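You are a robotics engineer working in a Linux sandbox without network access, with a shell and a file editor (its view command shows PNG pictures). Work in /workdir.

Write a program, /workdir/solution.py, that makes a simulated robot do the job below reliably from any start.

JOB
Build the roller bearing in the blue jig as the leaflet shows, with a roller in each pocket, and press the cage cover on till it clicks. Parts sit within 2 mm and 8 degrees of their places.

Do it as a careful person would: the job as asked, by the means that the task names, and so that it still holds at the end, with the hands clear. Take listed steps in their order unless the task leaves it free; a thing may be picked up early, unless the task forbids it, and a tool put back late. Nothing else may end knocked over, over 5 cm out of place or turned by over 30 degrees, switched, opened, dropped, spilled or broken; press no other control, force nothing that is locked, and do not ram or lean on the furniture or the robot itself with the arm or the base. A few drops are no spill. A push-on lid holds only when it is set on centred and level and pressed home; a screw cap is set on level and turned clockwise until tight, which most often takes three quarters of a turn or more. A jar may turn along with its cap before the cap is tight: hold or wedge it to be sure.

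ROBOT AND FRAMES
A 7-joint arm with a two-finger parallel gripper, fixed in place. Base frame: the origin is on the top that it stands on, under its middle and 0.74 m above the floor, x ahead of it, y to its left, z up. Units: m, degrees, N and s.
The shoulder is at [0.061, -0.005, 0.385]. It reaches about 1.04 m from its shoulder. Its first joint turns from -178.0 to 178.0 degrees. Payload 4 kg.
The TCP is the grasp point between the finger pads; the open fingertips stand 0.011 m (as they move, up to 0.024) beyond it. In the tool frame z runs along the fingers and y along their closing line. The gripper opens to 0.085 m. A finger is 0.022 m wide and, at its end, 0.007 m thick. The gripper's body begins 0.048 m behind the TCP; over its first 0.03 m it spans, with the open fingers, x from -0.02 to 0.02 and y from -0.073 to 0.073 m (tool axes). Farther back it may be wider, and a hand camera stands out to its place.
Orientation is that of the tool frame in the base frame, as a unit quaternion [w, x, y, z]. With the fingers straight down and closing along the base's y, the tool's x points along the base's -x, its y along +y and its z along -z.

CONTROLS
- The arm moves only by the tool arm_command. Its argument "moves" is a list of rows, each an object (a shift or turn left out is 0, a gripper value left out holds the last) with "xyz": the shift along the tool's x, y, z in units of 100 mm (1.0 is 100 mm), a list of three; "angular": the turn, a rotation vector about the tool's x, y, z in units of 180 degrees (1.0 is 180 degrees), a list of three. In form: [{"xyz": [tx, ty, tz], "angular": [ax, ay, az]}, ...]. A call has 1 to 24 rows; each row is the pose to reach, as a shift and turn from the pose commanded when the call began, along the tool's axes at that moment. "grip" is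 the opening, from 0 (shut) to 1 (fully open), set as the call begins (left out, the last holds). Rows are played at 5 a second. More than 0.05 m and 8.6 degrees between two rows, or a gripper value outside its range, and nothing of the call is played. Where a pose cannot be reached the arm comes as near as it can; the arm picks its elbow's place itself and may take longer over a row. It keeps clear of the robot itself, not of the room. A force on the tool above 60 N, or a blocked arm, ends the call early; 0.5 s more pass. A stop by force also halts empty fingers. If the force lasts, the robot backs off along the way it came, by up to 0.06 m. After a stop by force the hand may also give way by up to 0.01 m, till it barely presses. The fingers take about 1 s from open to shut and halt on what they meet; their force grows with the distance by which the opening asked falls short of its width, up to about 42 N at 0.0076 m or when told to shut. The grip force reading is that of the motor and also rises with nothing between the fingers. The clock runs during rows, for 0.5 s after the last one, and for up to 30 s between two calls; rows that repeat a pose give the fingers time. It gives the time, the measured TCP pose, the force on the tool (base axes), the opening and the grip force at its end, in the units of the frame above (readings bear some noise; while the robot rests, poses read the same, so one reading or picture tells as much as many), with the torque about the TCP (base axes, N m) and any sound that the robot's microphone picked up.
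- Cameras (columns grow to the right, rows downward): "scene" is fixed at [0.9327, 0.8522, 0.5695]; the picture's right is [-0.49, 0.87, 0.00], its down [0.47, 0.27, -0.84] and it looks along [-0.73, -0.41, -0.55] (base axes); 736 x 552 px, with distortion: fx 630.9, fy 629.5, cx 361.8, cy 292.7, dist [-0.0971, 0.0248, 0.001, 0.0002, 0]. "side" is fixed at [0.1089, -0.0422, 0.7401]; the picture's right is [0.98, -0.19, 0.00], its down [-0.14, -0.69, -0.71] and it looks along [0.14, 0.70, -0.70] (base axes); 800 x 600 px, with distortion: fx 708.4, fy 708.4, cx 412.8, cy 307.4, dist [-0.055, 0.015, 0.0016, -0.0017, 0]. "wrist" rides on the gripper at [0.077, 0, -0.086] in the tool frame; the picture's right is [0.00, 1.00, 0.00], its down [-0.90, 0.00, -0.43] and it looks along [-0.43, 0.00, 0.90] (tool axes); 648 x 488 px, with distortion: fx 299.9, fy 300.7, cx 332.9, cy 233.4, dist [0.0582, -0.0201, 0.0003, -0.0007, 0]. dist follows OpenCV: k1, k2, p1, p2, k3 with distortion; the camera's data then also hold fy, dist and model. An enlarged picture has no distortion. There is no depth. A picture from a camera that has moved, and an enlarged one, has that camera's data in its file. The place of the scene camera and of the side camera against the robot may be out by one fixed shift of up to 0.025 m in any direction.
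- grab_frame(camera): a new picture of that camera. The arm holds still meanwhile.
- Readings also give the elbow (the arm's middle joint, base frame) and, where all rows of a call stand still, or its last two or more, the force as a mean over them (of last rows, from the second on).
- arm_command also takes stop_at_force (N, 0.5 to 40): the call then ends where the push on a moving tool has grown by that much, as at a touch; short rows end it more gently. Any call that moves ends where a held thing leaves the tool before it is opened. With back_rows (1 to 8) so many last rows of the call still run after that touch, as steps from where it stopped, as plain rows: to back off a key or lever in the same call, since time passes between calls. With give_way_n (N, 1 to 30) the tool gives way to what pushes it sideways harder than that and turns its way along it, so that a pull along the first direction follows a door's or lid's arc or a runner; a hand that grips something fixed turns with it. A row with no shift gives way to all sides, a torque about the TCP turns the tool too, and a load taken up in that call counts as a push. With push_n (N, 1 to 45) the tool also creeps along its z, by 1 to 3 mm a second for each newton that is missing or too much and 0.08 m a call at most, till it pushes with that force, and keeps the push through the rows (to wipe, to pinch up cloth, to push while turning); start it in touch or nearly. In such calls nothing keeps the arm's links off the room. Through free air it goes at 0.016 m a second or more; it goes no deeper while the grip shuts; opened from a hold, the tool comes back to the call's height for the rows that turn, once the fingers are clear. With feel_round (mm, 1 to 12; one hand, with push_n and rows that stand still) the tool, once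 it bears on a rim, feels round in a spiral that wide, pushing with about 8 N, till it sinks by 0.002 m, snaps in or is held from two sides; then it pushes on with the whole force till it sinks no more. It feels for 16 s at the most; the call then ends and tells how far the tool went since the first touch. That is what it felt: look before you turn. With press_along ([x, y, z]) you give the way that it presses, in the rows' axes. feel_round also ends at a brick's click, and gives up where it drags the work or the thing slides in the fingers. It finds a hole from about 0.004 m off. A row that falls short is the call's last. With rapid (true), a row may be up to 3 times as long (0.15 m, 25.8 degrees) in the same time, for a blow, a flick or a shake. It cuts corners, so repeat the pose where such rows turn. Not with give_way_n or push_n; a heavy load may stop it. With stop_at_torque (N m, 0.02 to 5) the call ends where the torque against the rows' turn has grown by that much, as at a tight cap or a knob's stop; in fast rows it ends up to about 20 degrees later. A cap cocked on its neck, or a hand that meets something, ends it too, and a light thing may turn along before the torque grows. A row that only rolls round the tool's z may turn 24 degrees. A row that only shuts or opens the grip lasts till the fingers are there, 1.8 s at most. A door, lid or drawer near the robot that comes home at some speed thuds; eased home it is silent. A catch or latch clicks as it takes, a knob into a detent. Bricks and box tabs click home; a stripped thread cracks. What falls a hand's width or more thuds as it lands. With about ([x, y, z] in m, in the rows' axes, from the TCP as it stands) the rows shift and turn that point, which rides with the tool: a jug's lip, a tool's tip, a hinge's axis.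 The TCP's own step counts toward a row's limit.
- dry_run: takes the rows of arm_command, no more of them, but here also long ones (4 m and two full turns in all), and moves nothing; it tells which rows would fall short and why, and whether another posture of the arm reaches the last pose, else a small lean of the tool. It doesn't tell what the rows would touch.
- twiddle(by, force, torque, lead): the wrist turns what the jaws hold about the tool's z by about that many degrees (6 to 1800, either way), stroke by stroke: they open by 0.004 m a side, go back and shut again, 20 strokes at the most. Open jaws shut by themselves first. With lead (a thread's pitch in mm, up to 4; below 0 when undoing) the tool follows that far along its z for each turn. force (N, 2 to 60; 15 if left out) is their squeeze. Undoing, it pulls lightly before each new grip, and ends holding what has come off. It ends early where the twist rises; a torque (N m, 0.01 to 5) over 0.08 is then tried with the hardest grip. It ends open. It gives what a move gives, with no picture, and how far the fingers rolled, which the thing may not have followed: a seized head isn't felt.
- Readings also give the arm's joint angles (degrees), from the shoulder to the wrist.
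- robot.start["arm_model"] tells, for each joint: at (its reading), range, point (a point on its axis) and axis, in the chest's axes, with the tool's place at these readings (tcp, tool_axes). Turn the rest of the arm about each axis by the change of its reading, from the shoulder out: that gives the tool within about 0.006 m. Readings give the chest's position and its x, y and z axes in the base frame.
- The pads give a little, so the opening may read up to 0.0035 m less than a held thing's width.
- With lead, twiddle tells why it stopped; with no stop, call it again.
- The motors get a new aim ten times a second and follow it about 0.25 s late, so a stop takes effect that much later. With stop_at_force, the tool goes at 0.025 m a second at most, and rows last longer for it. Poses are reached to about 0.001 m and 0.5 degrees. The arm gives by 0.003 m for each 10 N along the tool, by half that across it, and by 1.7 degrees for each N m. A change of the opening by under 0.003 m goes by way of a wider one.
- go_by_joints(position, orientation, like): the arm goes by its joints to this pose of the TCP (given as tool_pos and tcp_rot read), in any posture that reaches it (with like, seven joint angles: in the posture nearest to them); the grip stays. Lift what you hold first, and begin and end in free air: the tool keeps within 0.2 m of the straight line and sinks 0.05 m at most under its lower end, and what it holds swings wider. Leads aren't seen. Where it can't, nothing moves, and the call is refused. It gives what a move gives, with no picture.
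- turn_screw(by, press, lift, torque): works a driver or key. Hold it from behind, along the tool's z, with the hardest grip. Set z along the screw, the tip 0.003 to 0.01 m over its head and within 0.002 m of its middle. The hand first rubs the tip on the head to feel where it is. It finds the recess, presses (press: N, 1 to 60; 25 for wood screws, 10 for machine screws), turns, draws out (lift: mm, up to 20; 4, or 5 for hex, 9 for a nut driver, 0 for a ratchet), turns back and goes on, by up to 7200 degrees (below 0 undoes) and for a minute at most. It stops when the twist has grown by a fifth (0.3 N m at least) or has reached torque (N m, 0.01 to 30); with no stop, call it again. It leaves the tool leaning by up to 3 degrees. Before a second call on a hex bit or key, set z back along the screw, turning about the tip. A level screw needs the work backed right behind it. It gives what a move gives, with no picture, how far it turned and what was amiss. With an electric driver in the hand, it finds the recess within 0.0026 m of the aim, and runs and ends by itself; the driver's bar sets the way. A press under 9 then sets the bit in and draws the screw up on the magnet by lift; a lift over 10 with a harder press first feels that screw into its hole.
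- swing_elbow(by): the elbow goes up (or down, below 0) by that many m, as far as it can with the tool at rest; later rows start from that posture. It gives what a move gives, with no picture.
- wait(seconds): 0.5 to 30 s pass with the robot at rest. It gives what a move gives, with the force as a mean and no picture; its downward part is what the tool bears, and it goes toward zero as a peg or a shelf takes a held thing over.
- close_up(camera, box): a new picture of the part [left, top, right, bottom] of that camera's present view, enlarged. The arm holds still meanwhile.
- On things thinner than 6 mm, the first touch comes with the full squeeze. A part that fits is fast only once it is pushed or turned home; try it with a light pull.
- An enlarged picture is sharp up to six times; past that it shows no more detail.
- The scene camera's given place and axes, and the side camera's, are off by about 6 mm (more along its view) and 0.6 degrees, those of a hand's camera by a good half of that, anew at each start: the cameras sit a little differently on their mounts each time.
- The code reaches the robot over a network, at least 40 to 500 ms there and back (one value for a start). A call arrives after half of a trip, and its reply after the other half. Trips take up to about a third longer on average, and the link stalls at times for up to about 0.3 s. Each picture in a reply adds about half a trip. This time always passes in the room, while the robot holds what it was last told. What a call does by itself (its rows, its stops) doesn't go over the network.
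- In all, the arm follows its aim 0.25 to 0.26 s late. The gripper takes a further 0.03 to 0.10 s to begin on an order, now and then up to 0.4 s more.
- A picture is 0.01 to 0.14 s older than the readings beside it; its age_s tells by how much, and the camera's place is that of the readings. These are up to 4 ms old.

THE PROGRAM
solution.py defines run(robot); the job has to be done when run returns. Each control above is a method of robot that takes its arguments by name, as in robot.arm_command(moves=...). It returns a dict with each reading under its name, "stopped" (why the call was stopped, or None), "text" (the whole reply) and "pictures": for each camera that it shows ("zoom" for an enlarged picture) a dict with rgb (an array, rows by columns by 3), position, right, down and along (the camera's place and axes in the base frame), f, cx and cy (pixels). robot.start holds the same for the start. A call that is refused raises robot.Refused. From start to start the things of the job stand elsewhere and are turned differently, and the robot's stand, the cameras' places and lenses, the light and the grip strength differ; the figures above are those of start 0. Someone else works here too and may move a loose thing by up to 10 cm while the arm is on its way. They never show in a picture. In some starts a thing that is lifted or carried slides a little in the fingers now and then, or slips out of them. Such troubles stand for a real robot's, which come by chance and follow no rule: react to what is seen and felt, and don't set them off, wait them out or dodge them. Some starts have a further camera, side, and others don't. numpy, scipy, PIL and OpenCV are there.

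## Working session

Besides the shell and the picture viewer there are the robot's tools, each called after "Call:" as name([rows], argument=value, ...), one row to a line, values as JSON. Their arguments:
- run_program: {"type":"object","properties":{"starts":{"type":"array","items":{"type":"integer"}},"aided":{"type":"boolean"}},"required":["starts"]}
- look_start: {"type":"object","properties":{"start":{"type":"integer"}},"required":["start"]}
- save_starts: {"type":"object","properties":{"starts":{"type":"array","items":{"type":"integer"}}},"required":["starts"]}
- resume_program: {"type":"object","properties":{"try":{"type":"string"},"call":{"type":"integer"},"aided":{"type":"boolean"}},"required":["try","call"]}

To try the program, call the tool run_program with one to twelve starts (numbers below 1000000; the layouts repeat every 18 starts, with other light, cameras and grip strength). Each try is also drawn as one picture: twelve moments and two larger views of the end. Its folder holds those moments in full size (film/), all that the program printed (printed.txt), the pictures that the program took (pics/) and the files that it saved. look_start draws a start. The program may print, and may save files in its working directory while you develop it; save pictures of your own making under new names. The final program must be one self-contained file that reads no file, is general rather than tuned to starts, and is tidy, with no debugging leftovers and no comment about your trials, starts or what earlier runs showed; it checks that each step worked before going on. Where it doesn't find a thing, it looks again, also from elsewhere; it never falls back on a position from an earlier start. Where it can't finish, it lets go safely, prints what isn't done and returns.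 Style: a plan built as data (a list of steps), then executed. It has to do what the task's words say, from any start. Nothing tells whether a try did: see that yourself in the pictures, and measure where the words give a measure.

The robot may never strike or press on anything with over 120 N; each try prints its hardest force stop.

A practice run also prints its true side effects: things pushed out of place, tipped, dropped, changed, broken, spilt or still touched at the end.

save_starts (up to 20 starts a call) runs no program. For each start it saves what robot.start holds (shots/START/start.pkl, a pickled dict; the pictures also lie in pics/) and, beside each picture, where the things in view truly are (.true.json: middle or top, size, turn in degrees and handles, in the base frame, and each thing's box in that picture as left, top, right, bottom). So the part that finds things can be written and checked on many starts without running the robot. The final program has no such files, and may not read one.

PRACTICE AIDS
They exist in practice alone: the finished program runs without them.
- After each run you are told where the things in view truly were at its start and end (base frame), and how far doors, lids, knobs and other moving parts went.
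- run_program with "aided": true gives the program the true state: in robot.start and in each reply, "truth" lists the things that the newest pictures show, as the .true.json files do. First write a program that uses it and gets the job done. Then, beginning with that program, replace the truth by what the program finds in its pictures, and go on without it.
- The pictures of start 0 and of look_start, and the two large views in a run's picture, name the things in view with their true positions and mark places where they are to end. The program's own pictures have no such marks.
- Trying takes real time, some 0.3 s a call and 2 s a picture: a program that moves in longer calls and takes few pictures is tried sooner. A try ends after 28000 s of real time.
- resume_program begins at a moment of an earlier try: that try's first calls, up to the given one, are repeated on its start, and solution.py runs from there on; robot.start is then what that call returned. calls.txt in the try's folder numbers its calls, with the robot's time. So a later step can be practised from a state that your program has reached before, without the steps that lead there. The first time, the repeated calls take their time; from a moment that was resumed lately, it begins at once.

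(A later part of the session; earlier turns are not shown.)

View /tmp/scene0.png

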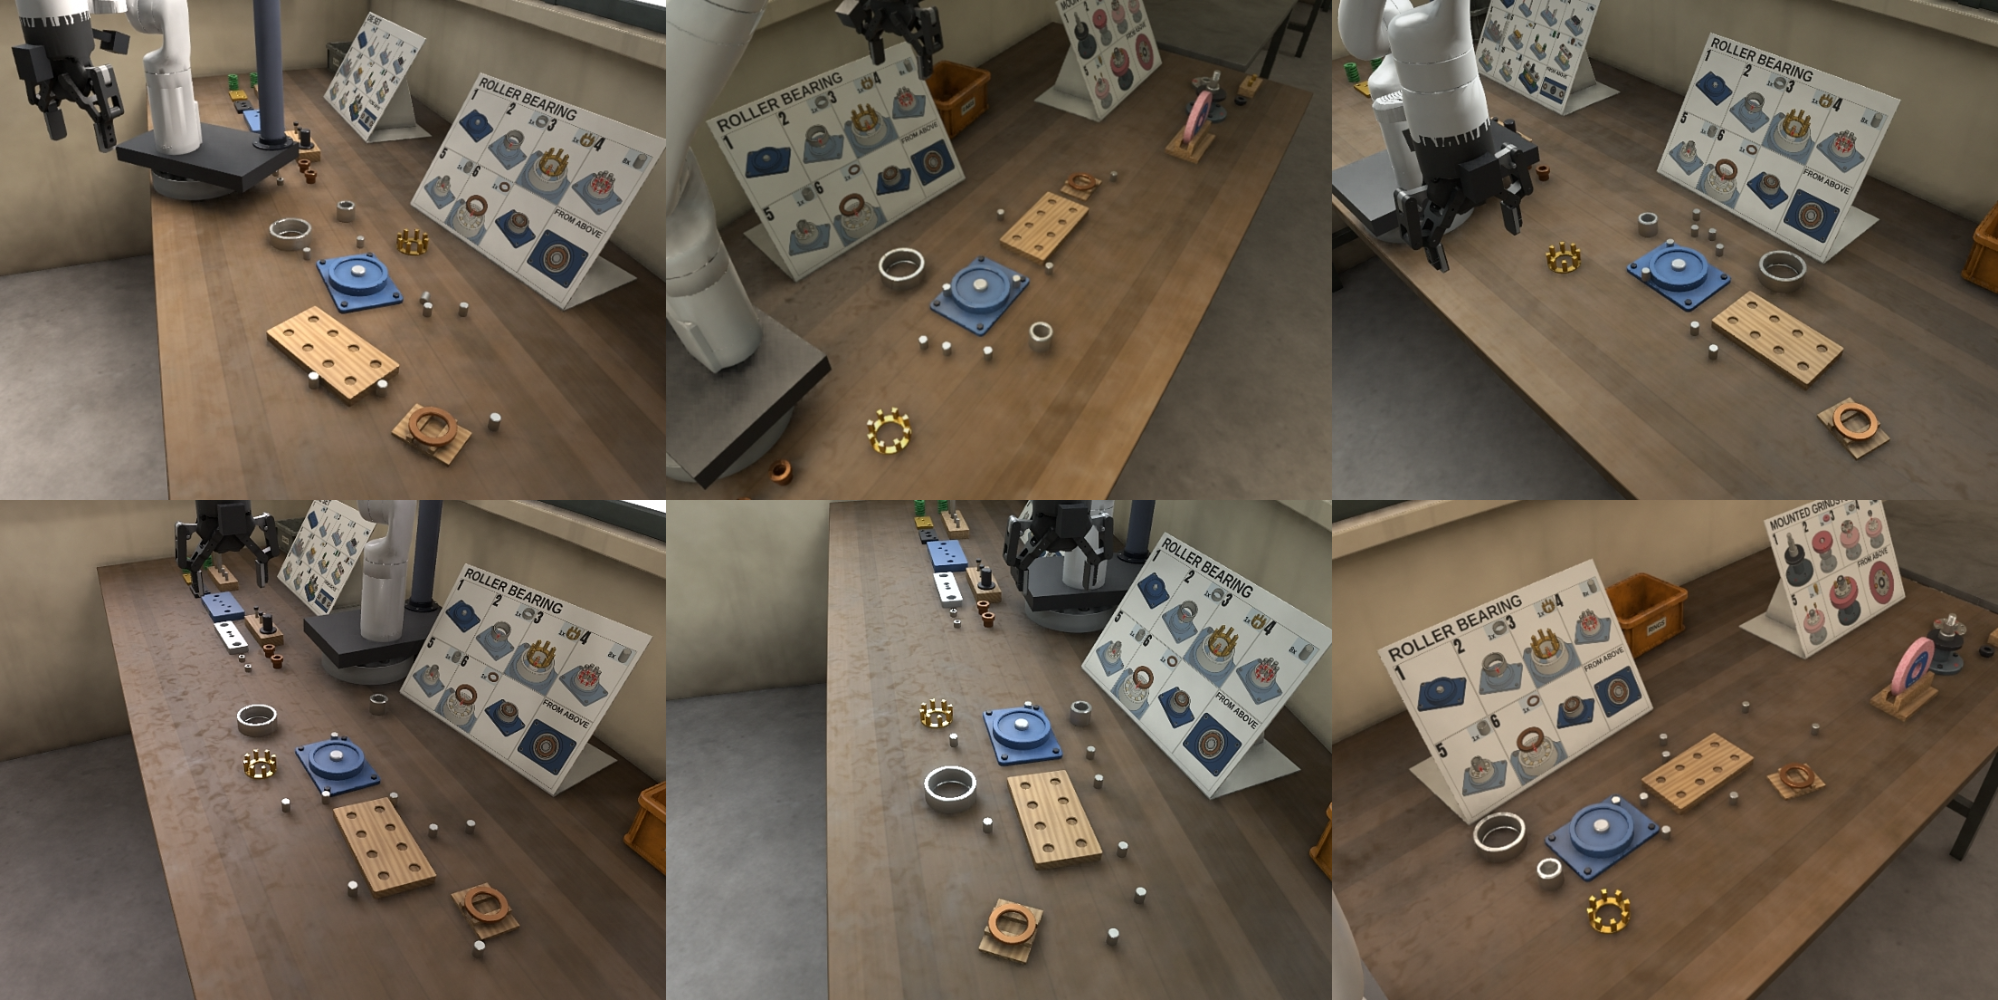

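View /tmp/scene6.png

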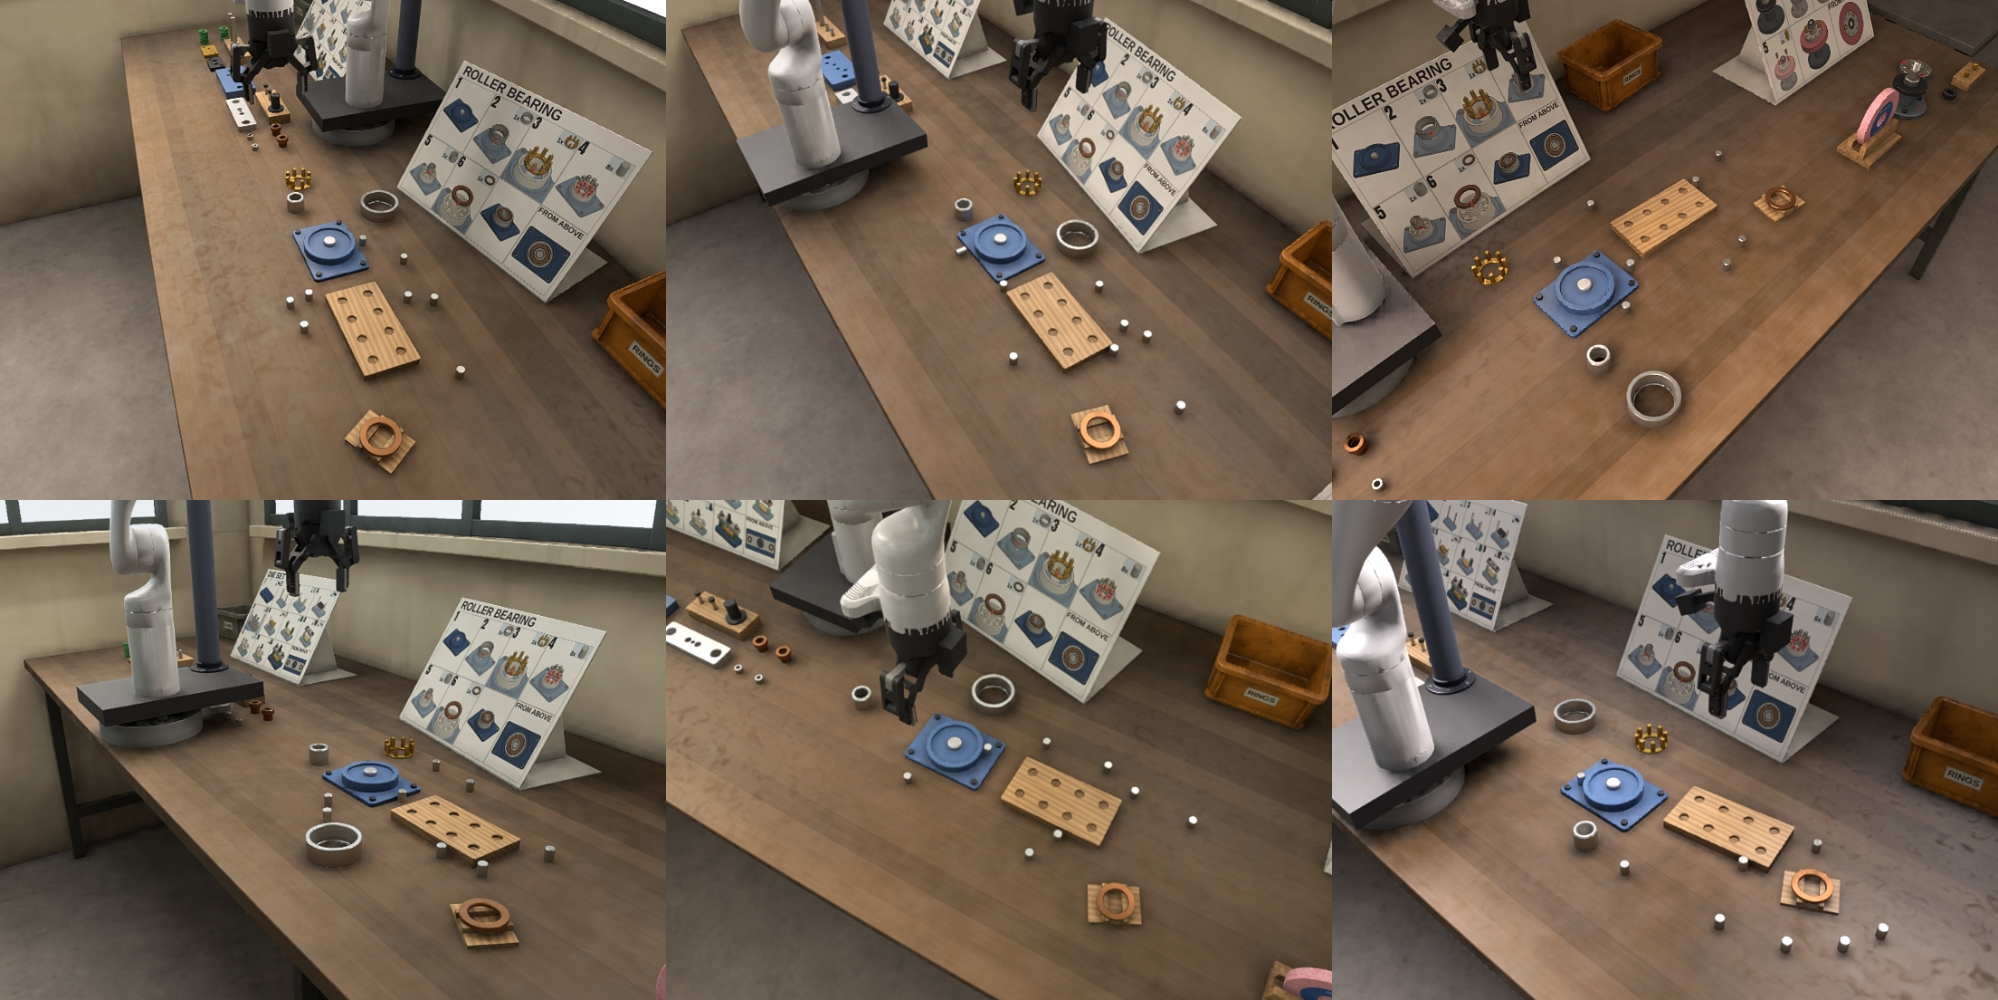

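View /tmp/scene12.png

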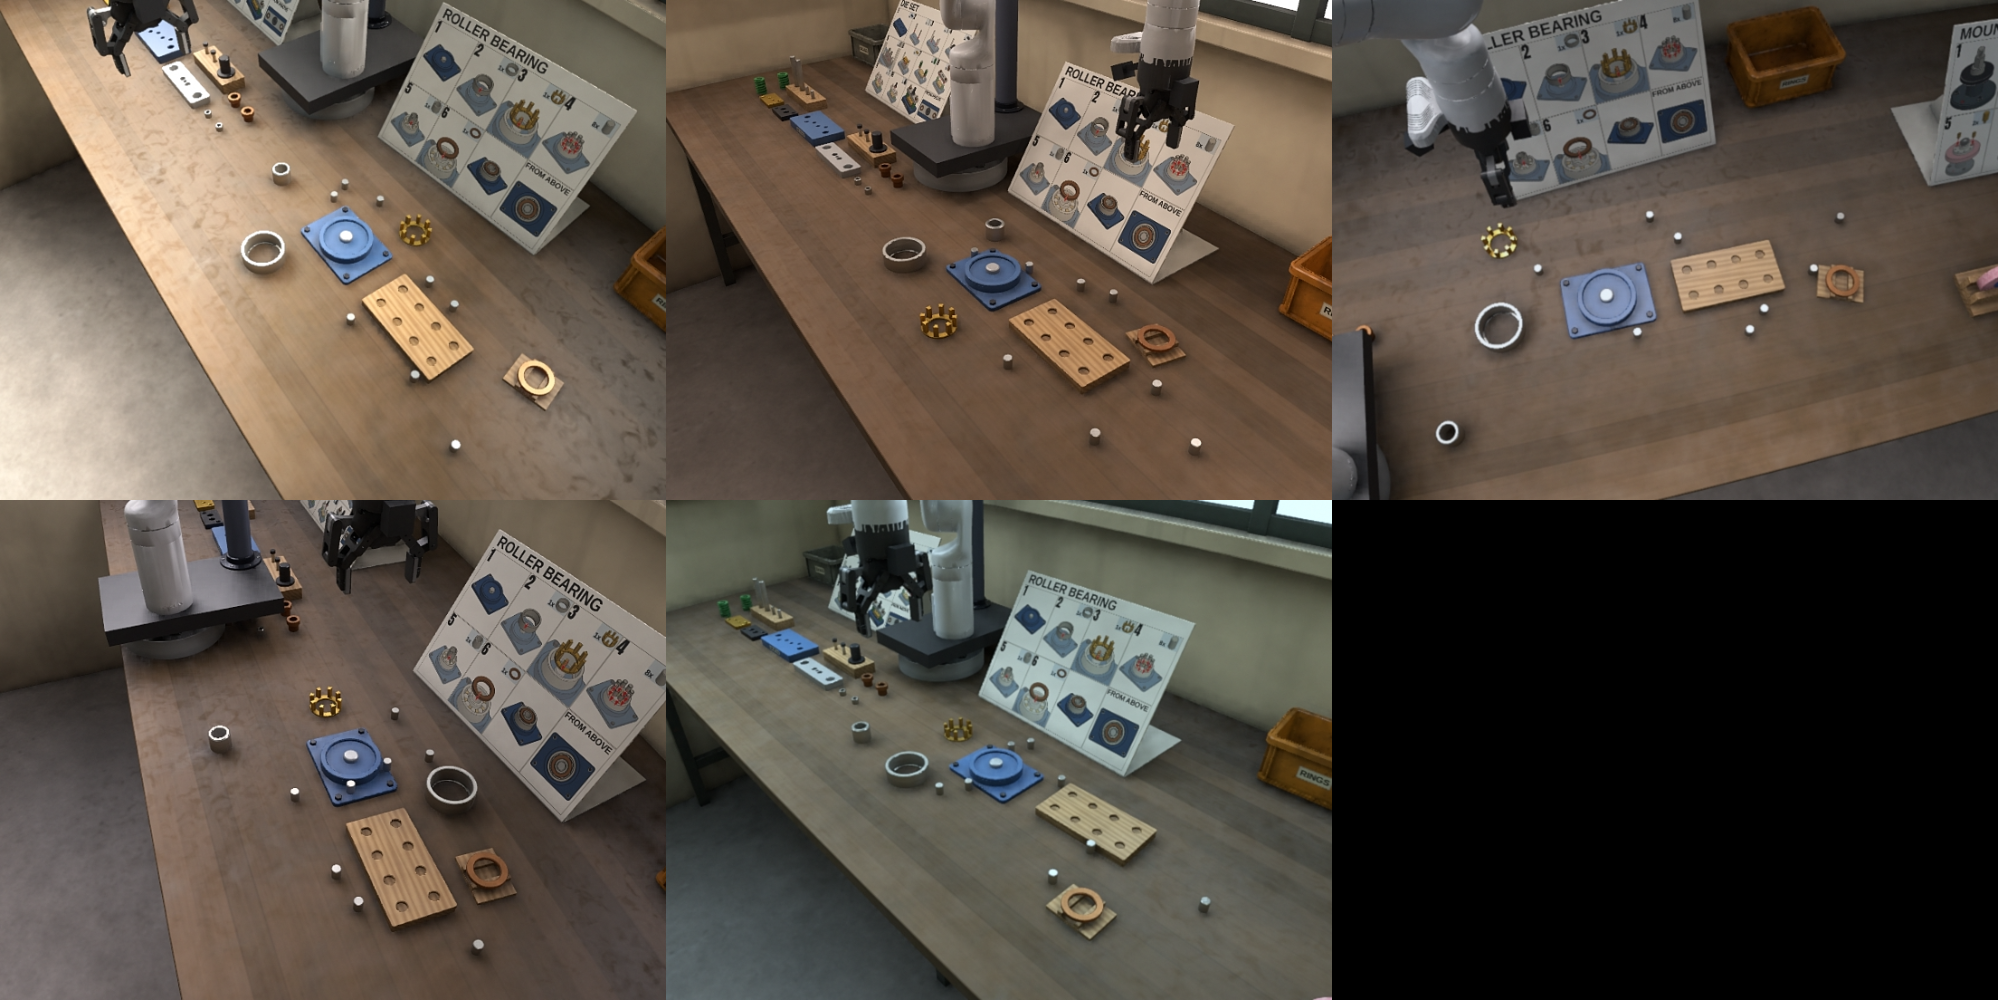

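```bash
cd /workdir; cat > solution.py <<'E'
import numpy as np, cv2, pickle
from scipy.spatial.transform import Rotation as Ro
def run(robot):
    r=robot.close_up(camera='scene',box=[450,75,736,340]); print(r['text']); print({k:v for k,v in r['pictures']['zoom'].items() if k!='rgb'}, r['pictures']['zoom']['rgb'].shape)
    for b in ([570,135,725,240],[465,160,600,275],[540,210,680,330]):
        robot.close_up(camera='scene',box=b)
    for b in ([290,220,410,310],[400,230,520,320],[420,430,540,520],[340,270,460,360]):
        robot.close_up(camera='scene',box=b)
    robot.close_up(camera='scene',box=[0,0,240,180])
E
```

```text
(no output)
```

Call:
run_program(starts=[0], aided=true)

```text
start 0: the program ran to its end; ended at 1 s after 9 calls; force stops 0; side effects: none; picture: runs/002_start0/film.png
truly, at the start (base frame, m): outer ring middle [0.136, 0.333, 0.014], turned -136.0 degrees; brass cage middle [0.046, 0.544, 0.012], turned 118.0 degrees; steel roller middle [0.092, 0.458, 0.01], turned -121.0 degrees; steel roller middle [0.176, 0.393, 0.01], turned 24.0 degrees; steel roller middle [0.226, 0.642, 0.01], turned -65.0 degrees; steel roller middle [0.198, 0.692, 0.01], turned -75.0 degrees; steel roller middle [0.447, 0.564, 0.01], turned 104.0 degrees; steel roller middle [0.416, 0.65, 0.01], turned 90.0 degrees; steel roller middle [0.195, 0.626, 0.007], turned -85.0 degrees; steel roller middle [0.401, 0.798, 0.01], turned 90.0 degrees; inner ring middle [0.007, 0.384, 0.017], turned 150.0 degrees; bronze cage cover middle [0.45, 0.734, 0.017], turned 81.0 degrees; drilled beech board middle [0.383, 0.555, 0.008], turned 71.0 degrees
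truly, at the end (base frame, m): outer ring middle [0.136, 0.333, 0.014], turned -136.0 degrees; brass cage middle [0.046, 0.544, 0.012], turned 118.0 degrees; steel roller middle [0.092, 0.458, 0.01], turned -121.0 degrees; steel roller middle [0.176, 0.393, 0.01], turned 24.0 degrees; steel roller middle [0.226, 0.642, 0.01], turned -65.0 degrees; steel roller middle [0.198, 0.692, 0.01], turned -75.0 degrees; steel roller middle [0.447, 0.564, 0.01], turned 104.0 degrees; steel roller middle [0.416, 0.65, 0.01], turned 90.0 degrees; steel roller middle [0.195, 0.626, 0.007], turned -85.0 degrees; steel roller middle [0.401, 0.798, 0.01], turned 90.0 degrees; inner ring middle [0.007, 0.384, 0.017], turned 150.0 degrees; bronze cage cover middle [0.45, 0.734, 0.017], turned 81.0 degrees; drilled beech board middle [0.383, 0.555, 0.008], turned 71.0 degrees
1.98 times; it has an f, cx and cy of its own
{'position': array([0.9327, 0.8522, 0.5695]), 'right': array([-0.4918,  0.8707,  0.    ]), 'down': array([ 0.4748,  0.2681, -0.8383]), 'along': array([-0.7299, -0.4122, -0.5452]), 'f': 1251.9, 'cx': -88.3, 'cy': 453.6, 'age_s': 0.02} (550, 736, 3)
```

```bash
cd /workdir; ls -R runs/002_start0; cat runs/002_start0/calls.txt; mkdir -p dev; cat > dev/mont.py <<'E'
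import sys,cv2,numpy as np
out,cols,w=sys.argv[1],int(sys.argv[2]),int(sys.argv[3])
ims=[]
for f in sys.argv[4:]:
    i=cv2.imread(f); i=cv2.resize(i,(w,w*3//4),interpolation=cv2.INTER_AREA)
    cv2.putText(i,'/'.join(f.split('/')[-3::2])[-34:-4],(3,14),0,0.45,(0,255,255),1); ims.append(i)
while len(ims)%cols: ims.append(ims[0]*0)
cv2.imwrite(out,np.vstack([np.hstack(ims[i:i+cols]) for i in range(0,len(ims),cols)]))
E
python3 dev/mont.py /tmp/a.png 2 736 $(ls runs/002_start0/pics/*zoom*.png | head -4);python3 dev/mont.py /tmp/b.png 2 736 $(ls runs/002_start0/pics/*zoom*.png | tail -5 | head -4)
```

```text
runs/002_start0:
calls.txt
film
film.png
pics
printed.txt
solution.py

runs/002_start0/film:
00_0s.png
01_0s.png
02_0s.png
03_0s.png
04_0s.png
05_0s.png
06_1s.png
07_1s.png
08_1s.png
09_1s.png
10_1s.png
11_1s.png

runs/002_start0/pics:
000_scene.json
000_scene.png
000_side.json
000_side.png
000_wrist.json
000_wrist.png
001_zoom.json
001_zoom.png
002_zoom.json
002_zoom.png
003_zoom.json
003_zoom.png
004_zoom.json
004_zoom.png
005_zoom.json
005_zoom.png
006_zoom.json
006_zoom.png
007_zoom.json
007_zoom.png
008_zoom.json
008_zoom.png
009_zoom.json
009_zoom.png
1 0.1 s close_up
2 0.2 s close_up
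3 0.3 s close_up
4 0.5 s close_up
5 0.6 s close_up
6 0.7 s close_up
7 0.9 s close_up
8 1.0 s close_up
9 1.1 s close_up
```

View /tmp/a.png

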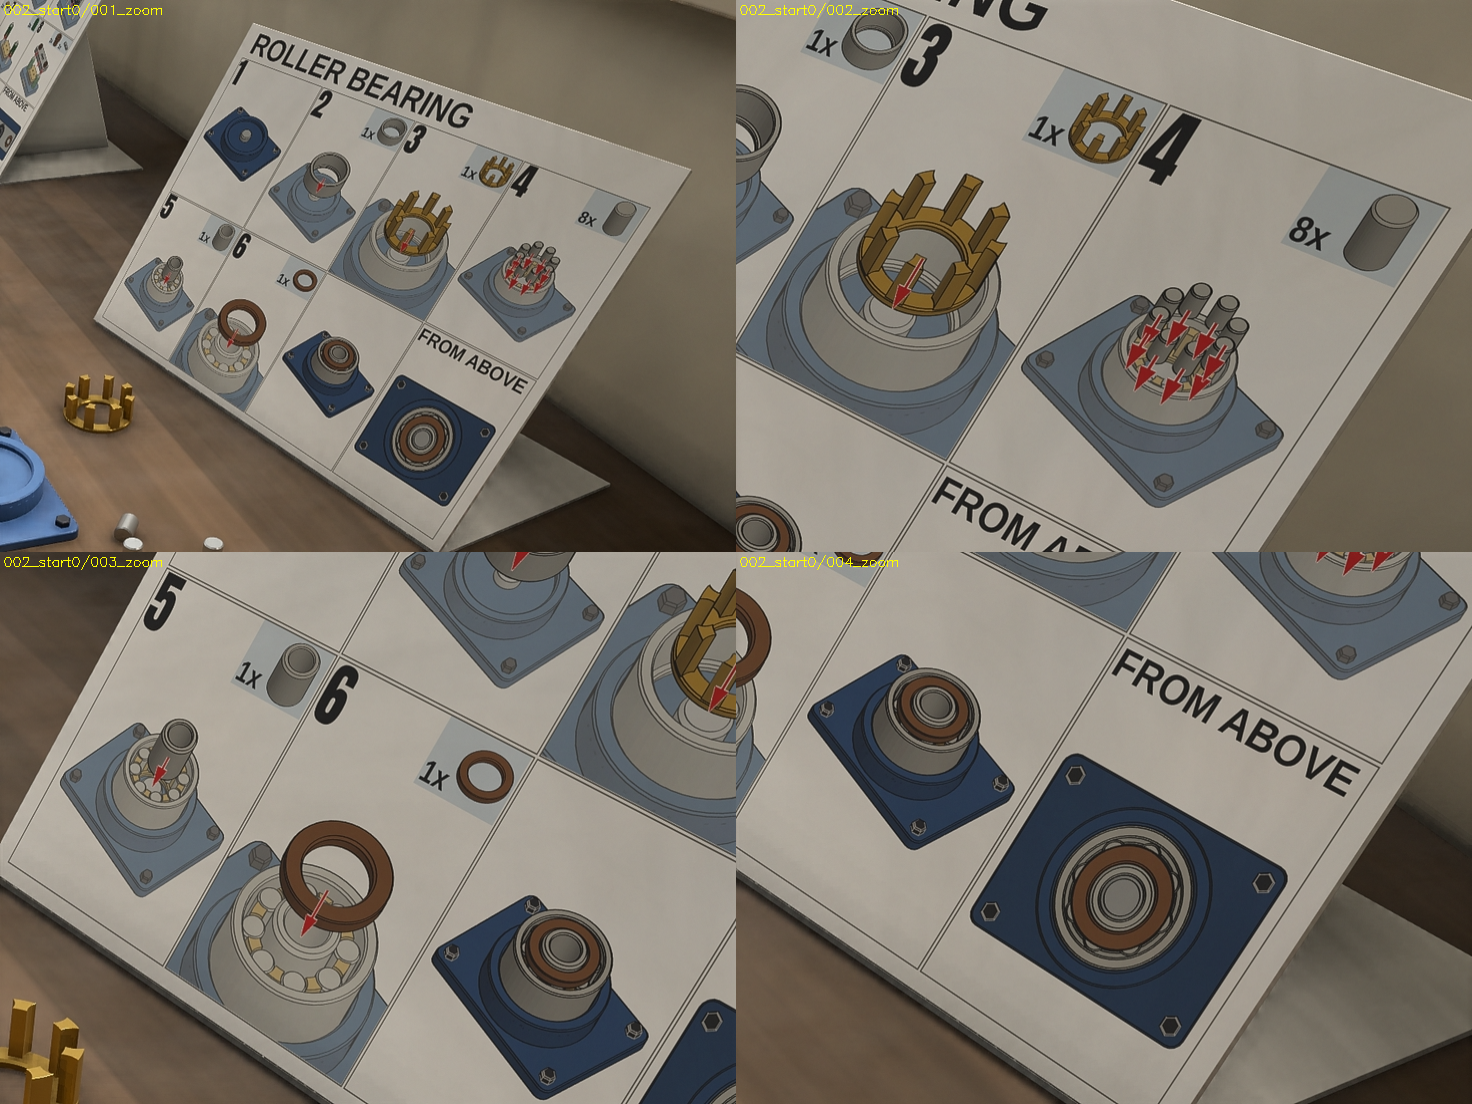

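View /tmp/b.png

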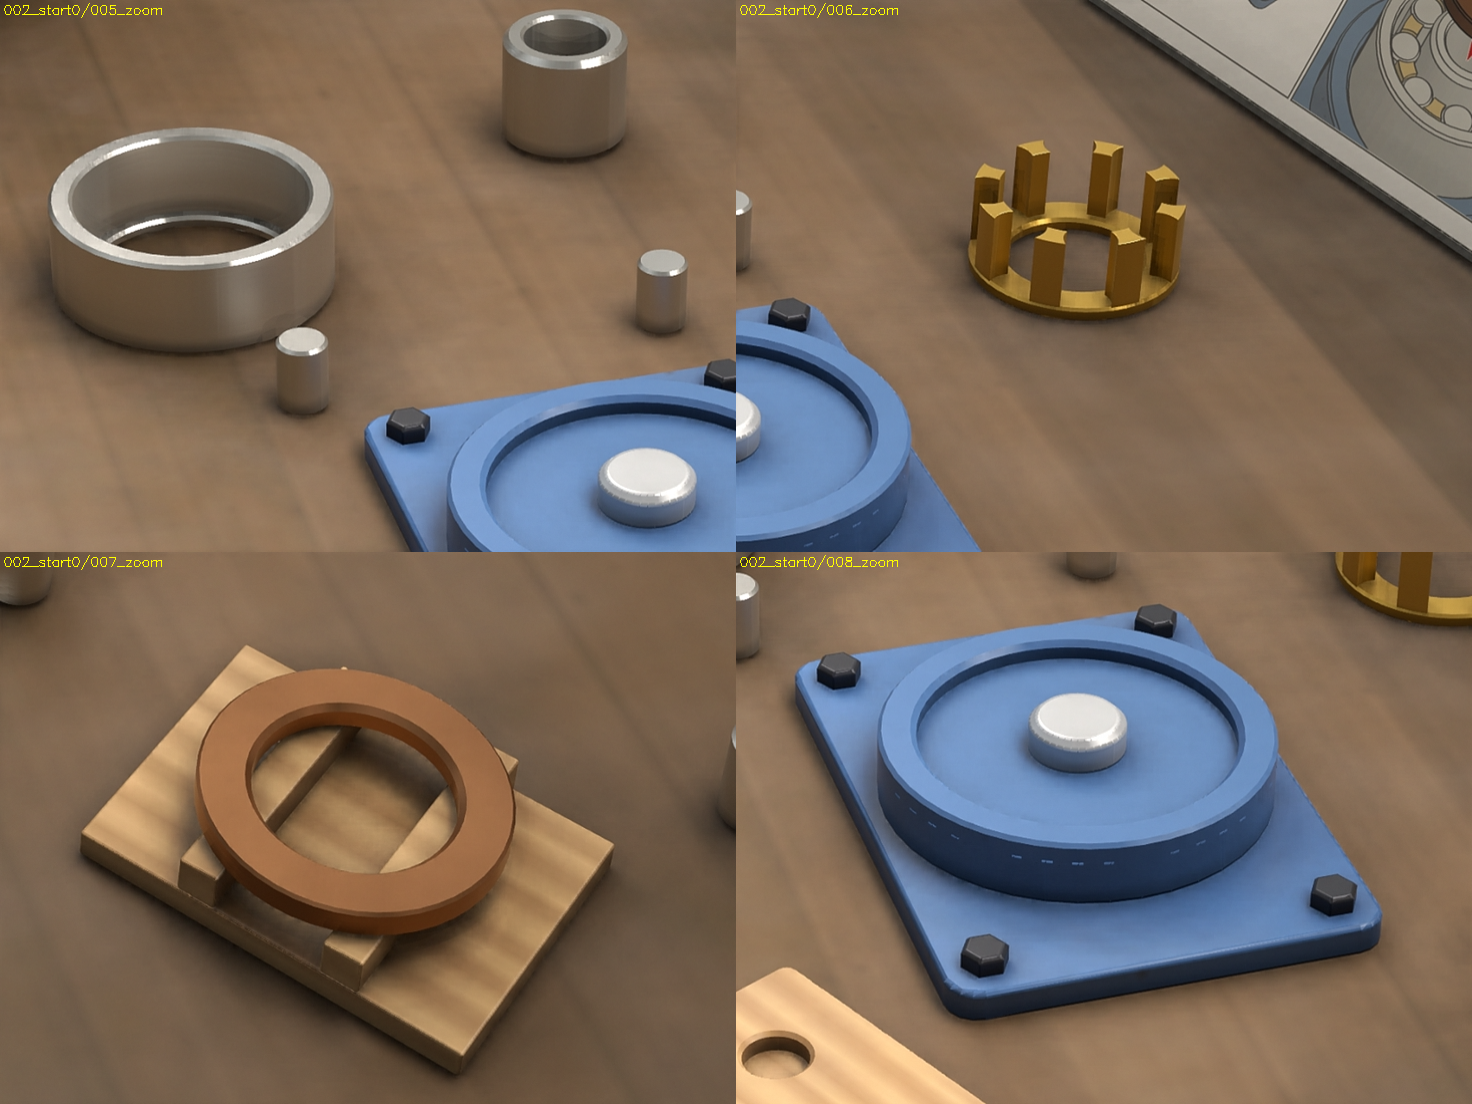

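```bash
cd /workdir; cat > dev/lib0.py <<'E'
import numpy as np, cv2, pickle, time
from scipy.spatial.transform import Rotation as Ro
SH=np.array([0.06,0.0])
class Rec:
    def __init__(s,robot):
        s.r=robot; s.start=robot.start; s.Refused=robot.Refused; s.log=[('start',{},s.strip(robot.start))]
    def strip(s,r):
        d=dict(r); d['pictures']={c:{k:v for k,v in p.items() if k!='rgb'} for c,p in (r.get('pictures') or {}).items()}; return d
    def __getattr__(s,n):
        f=getattr(s.r,n)
        def g(**k):
            r=f(**k); s.log.append((n,k,s.strip(r))); return r
        return g
    def save(s): pickle.dump(s.log,open('log.pkl','wb'))
def rot(r):
    w,x,y,z=r['tcp_rot']; return Ro.from_quat([x,y,z,w]).as_matrix()
def ori(yaw,tilt=0):
    return (Ro.from_euler('z',yaw,degrees=True)*Ro.from_euler('y',-tilt,degrees=True)).as_matrix()@np.diag([1.,-1,-1])
def wrap(a): return (a+180)%360-180
def az(p): return np.degrees(np.arctan2(p[1]-SH[1],p[0]-SH[0]))
class Arm:
    def __init__(s,robot):
        s.r=robot; s.take(robot.start)
        j7=robot.start['joint angles'][6]
        y=np.degrees(np.arctan2(s.R[1,0],s.R[0,0]))
        guess=az(s.p)+j7*s.SG
        s.yaw=guess+wrap(y-guess); s.tilt=0
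    SG=1
    def take(s,r):
        s.last=r; s.p=np.array(r['tool_pos']); s.R=rot(r); return r
    def rows(s,poses):
        return [dict(xyz=(s.R.T@(p-s.p)*10).tolist(),angular=(Ro.from_matrix(s.R.T@R).as_rotvec()/np.pi).tolist()) for p,R in poses]
    def go(s,p,yaw=None,tilt=0,step=0.04,**k):
        p=np.array(p,float); yaw=s.yaw if yaw is None else yaw
        n=int(max(np.linalg.norm(p-s.p)/step,np.hypot(yaw-s.yaw,tilt-s.tilt)/7.5))+1
        P=[(s.p+(p-s.p)*t,ori(s.yaw+(yaw-s.yaw)*t,s.tilt+(tilt-s.tilt)*t)) for t in np.arange(1,n+1)/n]
        for i in range(0,n,20):
            r=s.take(s.r.arm_command(moves=s.rows(P[i:i+20]),**k))
            if r['stopped']: print('stopped',r['stopped']); break
        s.yaw,s.tilt=yaw,tilt
        return r
def zoom(robot,A,pt,half):
    c=A.p+A.R@[0.077,0,-0.086]; M=A.R@np.array([[0,1,0],[-.9026,0,-.4305],[-.4305,0,.9026]]).T
    q=M.T@(np.array(pt)-c); u=q[0]/q[2]*300+333; v=q[1]/q[2]*300+233
    h=max(40.5,half/q[2]*300); w=h*4/3
    u=np.clip(u,w,648-w); v=np.clip(v,h,488-h)
    return robot.close_up(camera='wrist',box=[int(u-w),int(v-h),int(u+w),int(v+h)])
E
cat > dev/e1.py <<'E'
def run(robot):
    robot=Rec(robot)
    try: main(robot)
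    finally: robot.save()
def main(robot):
    A=Arm(robot); print(A.yaw,az(A.p))
    J=np.array([0.2,0.51,0.02])
    t=time.time()
    r=A.go([0.3,0.45,0.25],A.yaw-60); print(r['text'],list(r),list(r['pictures']),time.time()-t)
    r=A.go([0.2,0.51,0.2],az(J)); print(r['text'],time.time()-t)
    r=A.take(robot.wait(seconds=0.5)); print(r['tool_pos'],r['tcp_rot'])
    r=A.take(robot.wait(seconds=0.5)); print(r['tool_pos'],r['tcp_rot'])
    r=robot.grab_frame(camera='wrist'); print(r['text'],list(r),time.time()-t)
    r=A.go([0.2,0.51,0.2],az(J)); print(r['tool_pos'],r['tcp_rot'])
    r=A.go([0.2,0.51,0.22],az(J),25); print(r['tool_pos'],r['tcp_rot'])
    r=robot.grab_frame(camera='wrist')
    r=A.go([0.2,0.51,0.08],az(J)); print(r['tool_pos'],r['tcp_rot'])
    r=robot.grab_frame(camera='wrist')
    r=zoom(robot,A,J,0.06); print(r['text'],list(r))
    r=A.go([0.3,0.42,0.08],119,grip=0); print(r['tool_pos'],r['tcp_rot'])
    robot.grab_frame(camera='scene')
    robot.close_up(camera='scene',box=[100,50,460,330])
    for g in (0,0.165,0.45,0.67,0.93,1):
        A.go([0.3,0.42,0.03],119,grip=g); A.take(robot.wait(seconds=1))
        r=A.go([0.3,0.42,0.007],119,step=0.0012,stop_at_force=3); print(g,r['text'] if g==0 else (r['tool_pos'],r['force'],r['grip_width'],r['grip_force']))
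        r=A.take(robot.wait(seconds=1)); print(r['tool_pos'],r['force'])
        A.go([0.3,0.42,0.03],119)
        print(A.p)
    r=A.go([0.3,0.42,0.08],29,grip=0.3)
    robot.close_up(camera='scene',box=[100,50,460,330])
    print(time.time()-t)
E
cat dev/lib0.py dev/e1.py > solution.py
```

```text
(no output)
```

Call:
run_program(starts=[0], aided=true)

```text
start 0: the program ran to its end; ended at 64 s after 46 calls; force stops 0; side effects: none; picture: runs/003_start0/film.png
truly, at the start (base frame, m): outer ring middle [0.136, 0.333, 0.014], turned -136.0 degrees; brass cage middle [0.046, 0.544, 0.012], turned 118.0 degrees; steel roller middle [0.092, 0.458, 0.01], turned -121.0 degrees; steel roller middle [0.176, 0.393, 0.01], turned 24.0 degrees; steel roller middle [0.226, 0.642, 0.01], turned -65.0 degrees; steel roller middle [0.198, 0.692, 0.01], turned -75.0 degrees; steel roller middle [0.447, 0.564, 0.01], turned 104.0 degrees; steel roller middle [0.416, 0.65, 0.01], turned 90.0 degrees; steel roller middle [0.195, 0.626, 0.007], turned -85.0 degrees; steel roller middle [0.401, 0.798, 0.01], turned 90.0 degrees; inner ring middle [0.007, 0.384, 0.017], turned 150.0 degrees; bronze cage cover middle [0.45, 0.734, 0.017], turned 81.0 degrees; drilled beech board middle [0.383, 0.555, 0.008], turned 71.0 degrees
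truly, at the end (base frame, m): outer ring middle [0.136, 0.333, 0.014], turned -136.0 degrees; brass cage middle [0.046, 0.544, 0.012], turned 118.0 degrees; steel roller middle [0.092, 0.458, 0.01], turned -121.0 degrees; steel roller middle [0.176, 0.393, 0.01], turned 24.0 degrees; steel roller middle [0.226, 0.642, 0.01], turned -65.0 degrees; steel roller middle [0.198, 0.692, 0.01], turned -75.0 degrees; steel roller middle [0.447, 0.564, 0.01], turned 104.0 degrees; steel roller middle [0.416, 0.65, 0.01], turned 90.0 degrees; steel roller middle [0.195, 0.626, 0.007], turned -85.0 degrees; steel roller middle [0.401, 0.798, 0.01], turned 90.0 degrees; inner ring middle [0.007, 0.384, 0.017], turned 150.0 degrees; bronze cage cover middle [0.45, 0.734, 0.017], turned 81.0 degrees; drilled beech board middle [0.383, 0.555, 0.008], turned 71.0 degrees; ribbed beech block middle [0.45, 0.734, 0.007], turned 81.0 degrees
 0.776, 0.592, 0.171]
[0.201, 0.509, 0.0783] [0.001, 0.797, 0.604, 0.0]
2.23 times; it has an f, cx and cy of its own ['stopped', 'text', '2.23 times; it has an f, cx and cy of its own', 'truth', 'pictures']
[0.2994, 0.4205, 0.0816] [0.0, 0.505, 0.863, 0.0]
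stopped stopped in row 7: the force on the tool changed by as much as was asked; the commanded pose now lies on the row's line, as far along as the tool got
0 time_s: 17.3
tool_pos: [0.2997, 0.4211, 0.0238]
tcp_rot: [0.001, 0.506, 0.863, 0.0]
force: [0.1, 1.1, 0.8]
wrist_torque: [-0.02, 0.02, -0.02]
grip_width: 0.0
grip_force: 33.7
joint angles: [54.5, 57.0, -9.0, 98.1, 17.5, 26.2, 43.9]
elbow: [0.266, 0.2797, 0.6143]
joints allow a turn about the tool's z of: [290.0, -170.0]
chest position: [-0.0002, 0.0001, 0.3848]
chest axes: [[1.0, 0.0, 0.0], [0.0, 1.0, 0.0], [0.0, 0.0, 1.0]]
stopped in row 7: the force on the tool changed by as much as was asked; the commanded pose now lies on the row's line, as far along as the tool got
[0.2999, 0.421, 0.0238] [-0.6, 0.2, -1.0]
[0.2995 0.4203 0.0294]
stopped stopped in row 7: the force on the tool changed by as much as was asked; the commanded pose now lies on the row's line, as far along as the tool got
0.165 ([0.3003, 0.4201, 0.0243], [0.5, 0.3, 0.6], 0.0139, 0.2)
[0.3002, 0.4203, 0.0243] [-0.3, 0.7, 0.6]
[0.3    0.4196 0.0301]
stopped stopped in row 8: the force on the tool changed by as much as was asked; the commanded pose now lies on the row's line, as far along as the tool got
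0.45 ([0.3, 0.4194, 0.0228], [-0.8, 0.0, 0.5], 0.0382, 0.2)
[0.3001, 0.4195, 0.0229] [0.4, -0.1, 0.2]
[0.2996 0.4202 0.0303]
stopped stopped in row 10: the force on the tool changed by as much as was asked; the commanded pose now lies on the row's line, as far along as the tool got
0.67 ([0.3003, 0.42, 0.0198], [-0.7, -0.3, 0.5], 0.0568, 0.0)
[0.3004, 0.42, 0.0198] [0.0, -0.8, -0.5]
[0.299  0.4192 0.0307]
stopped stopped in row 15: the force on the tool changed by as much as was asked; the commanded pose now lies on the row's line, as far along as the tool got
0.93 ([0.3004, 0.4202, 0.0133], [-0.6, -0.5, -0.6], 0.0789, 0.2)
[0.3009, 0.4192, 0.0134] [-0.1, 0.2, -0.1]
[0.2987 0.4202 0.0302]
stopped stopped in row 19: the force on the tool changed by as much as was asked; the commanded pose now lies on the row's line, as far along as the tool got
1 ([0.3002, 0.4219, 0.0111], [-0.3, 0.2, 0.6], 0.0848, 0.4)
[0.3002, 0.422, 0.0111] [-0.7, -0.2, 1.1]
[0.3002 0.4185 0.0297]
46.60874152183533
```

```bash
cd /workdir; ls runs/003*/ runs/003*/pics;  python3 dev/mont.py /tmp/a.png 3 648 $(ls runs/003_start0/pics/*.png | tail -n +4 | grep -v scene)
```

```text
runs/003_start0/:
calls.txt
film
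film.png
log.pkl
pics
printed.txt
solution.py

runs/003_start0/pics:
000_scene.json
000_scene.png
000_side.json
000_side.png
000_wrist.json
000_wrist.png
006_wrist.json
006_wrist.png
009_wrist.json
009_wrist.png
011_wrist.json
011_wrist.png
013_zoom.json
013_zoom.png
015_scene.json
015_scene.png
016_zoom.json
016_zoom.png
056_zoom.json
056_zoom.png
```

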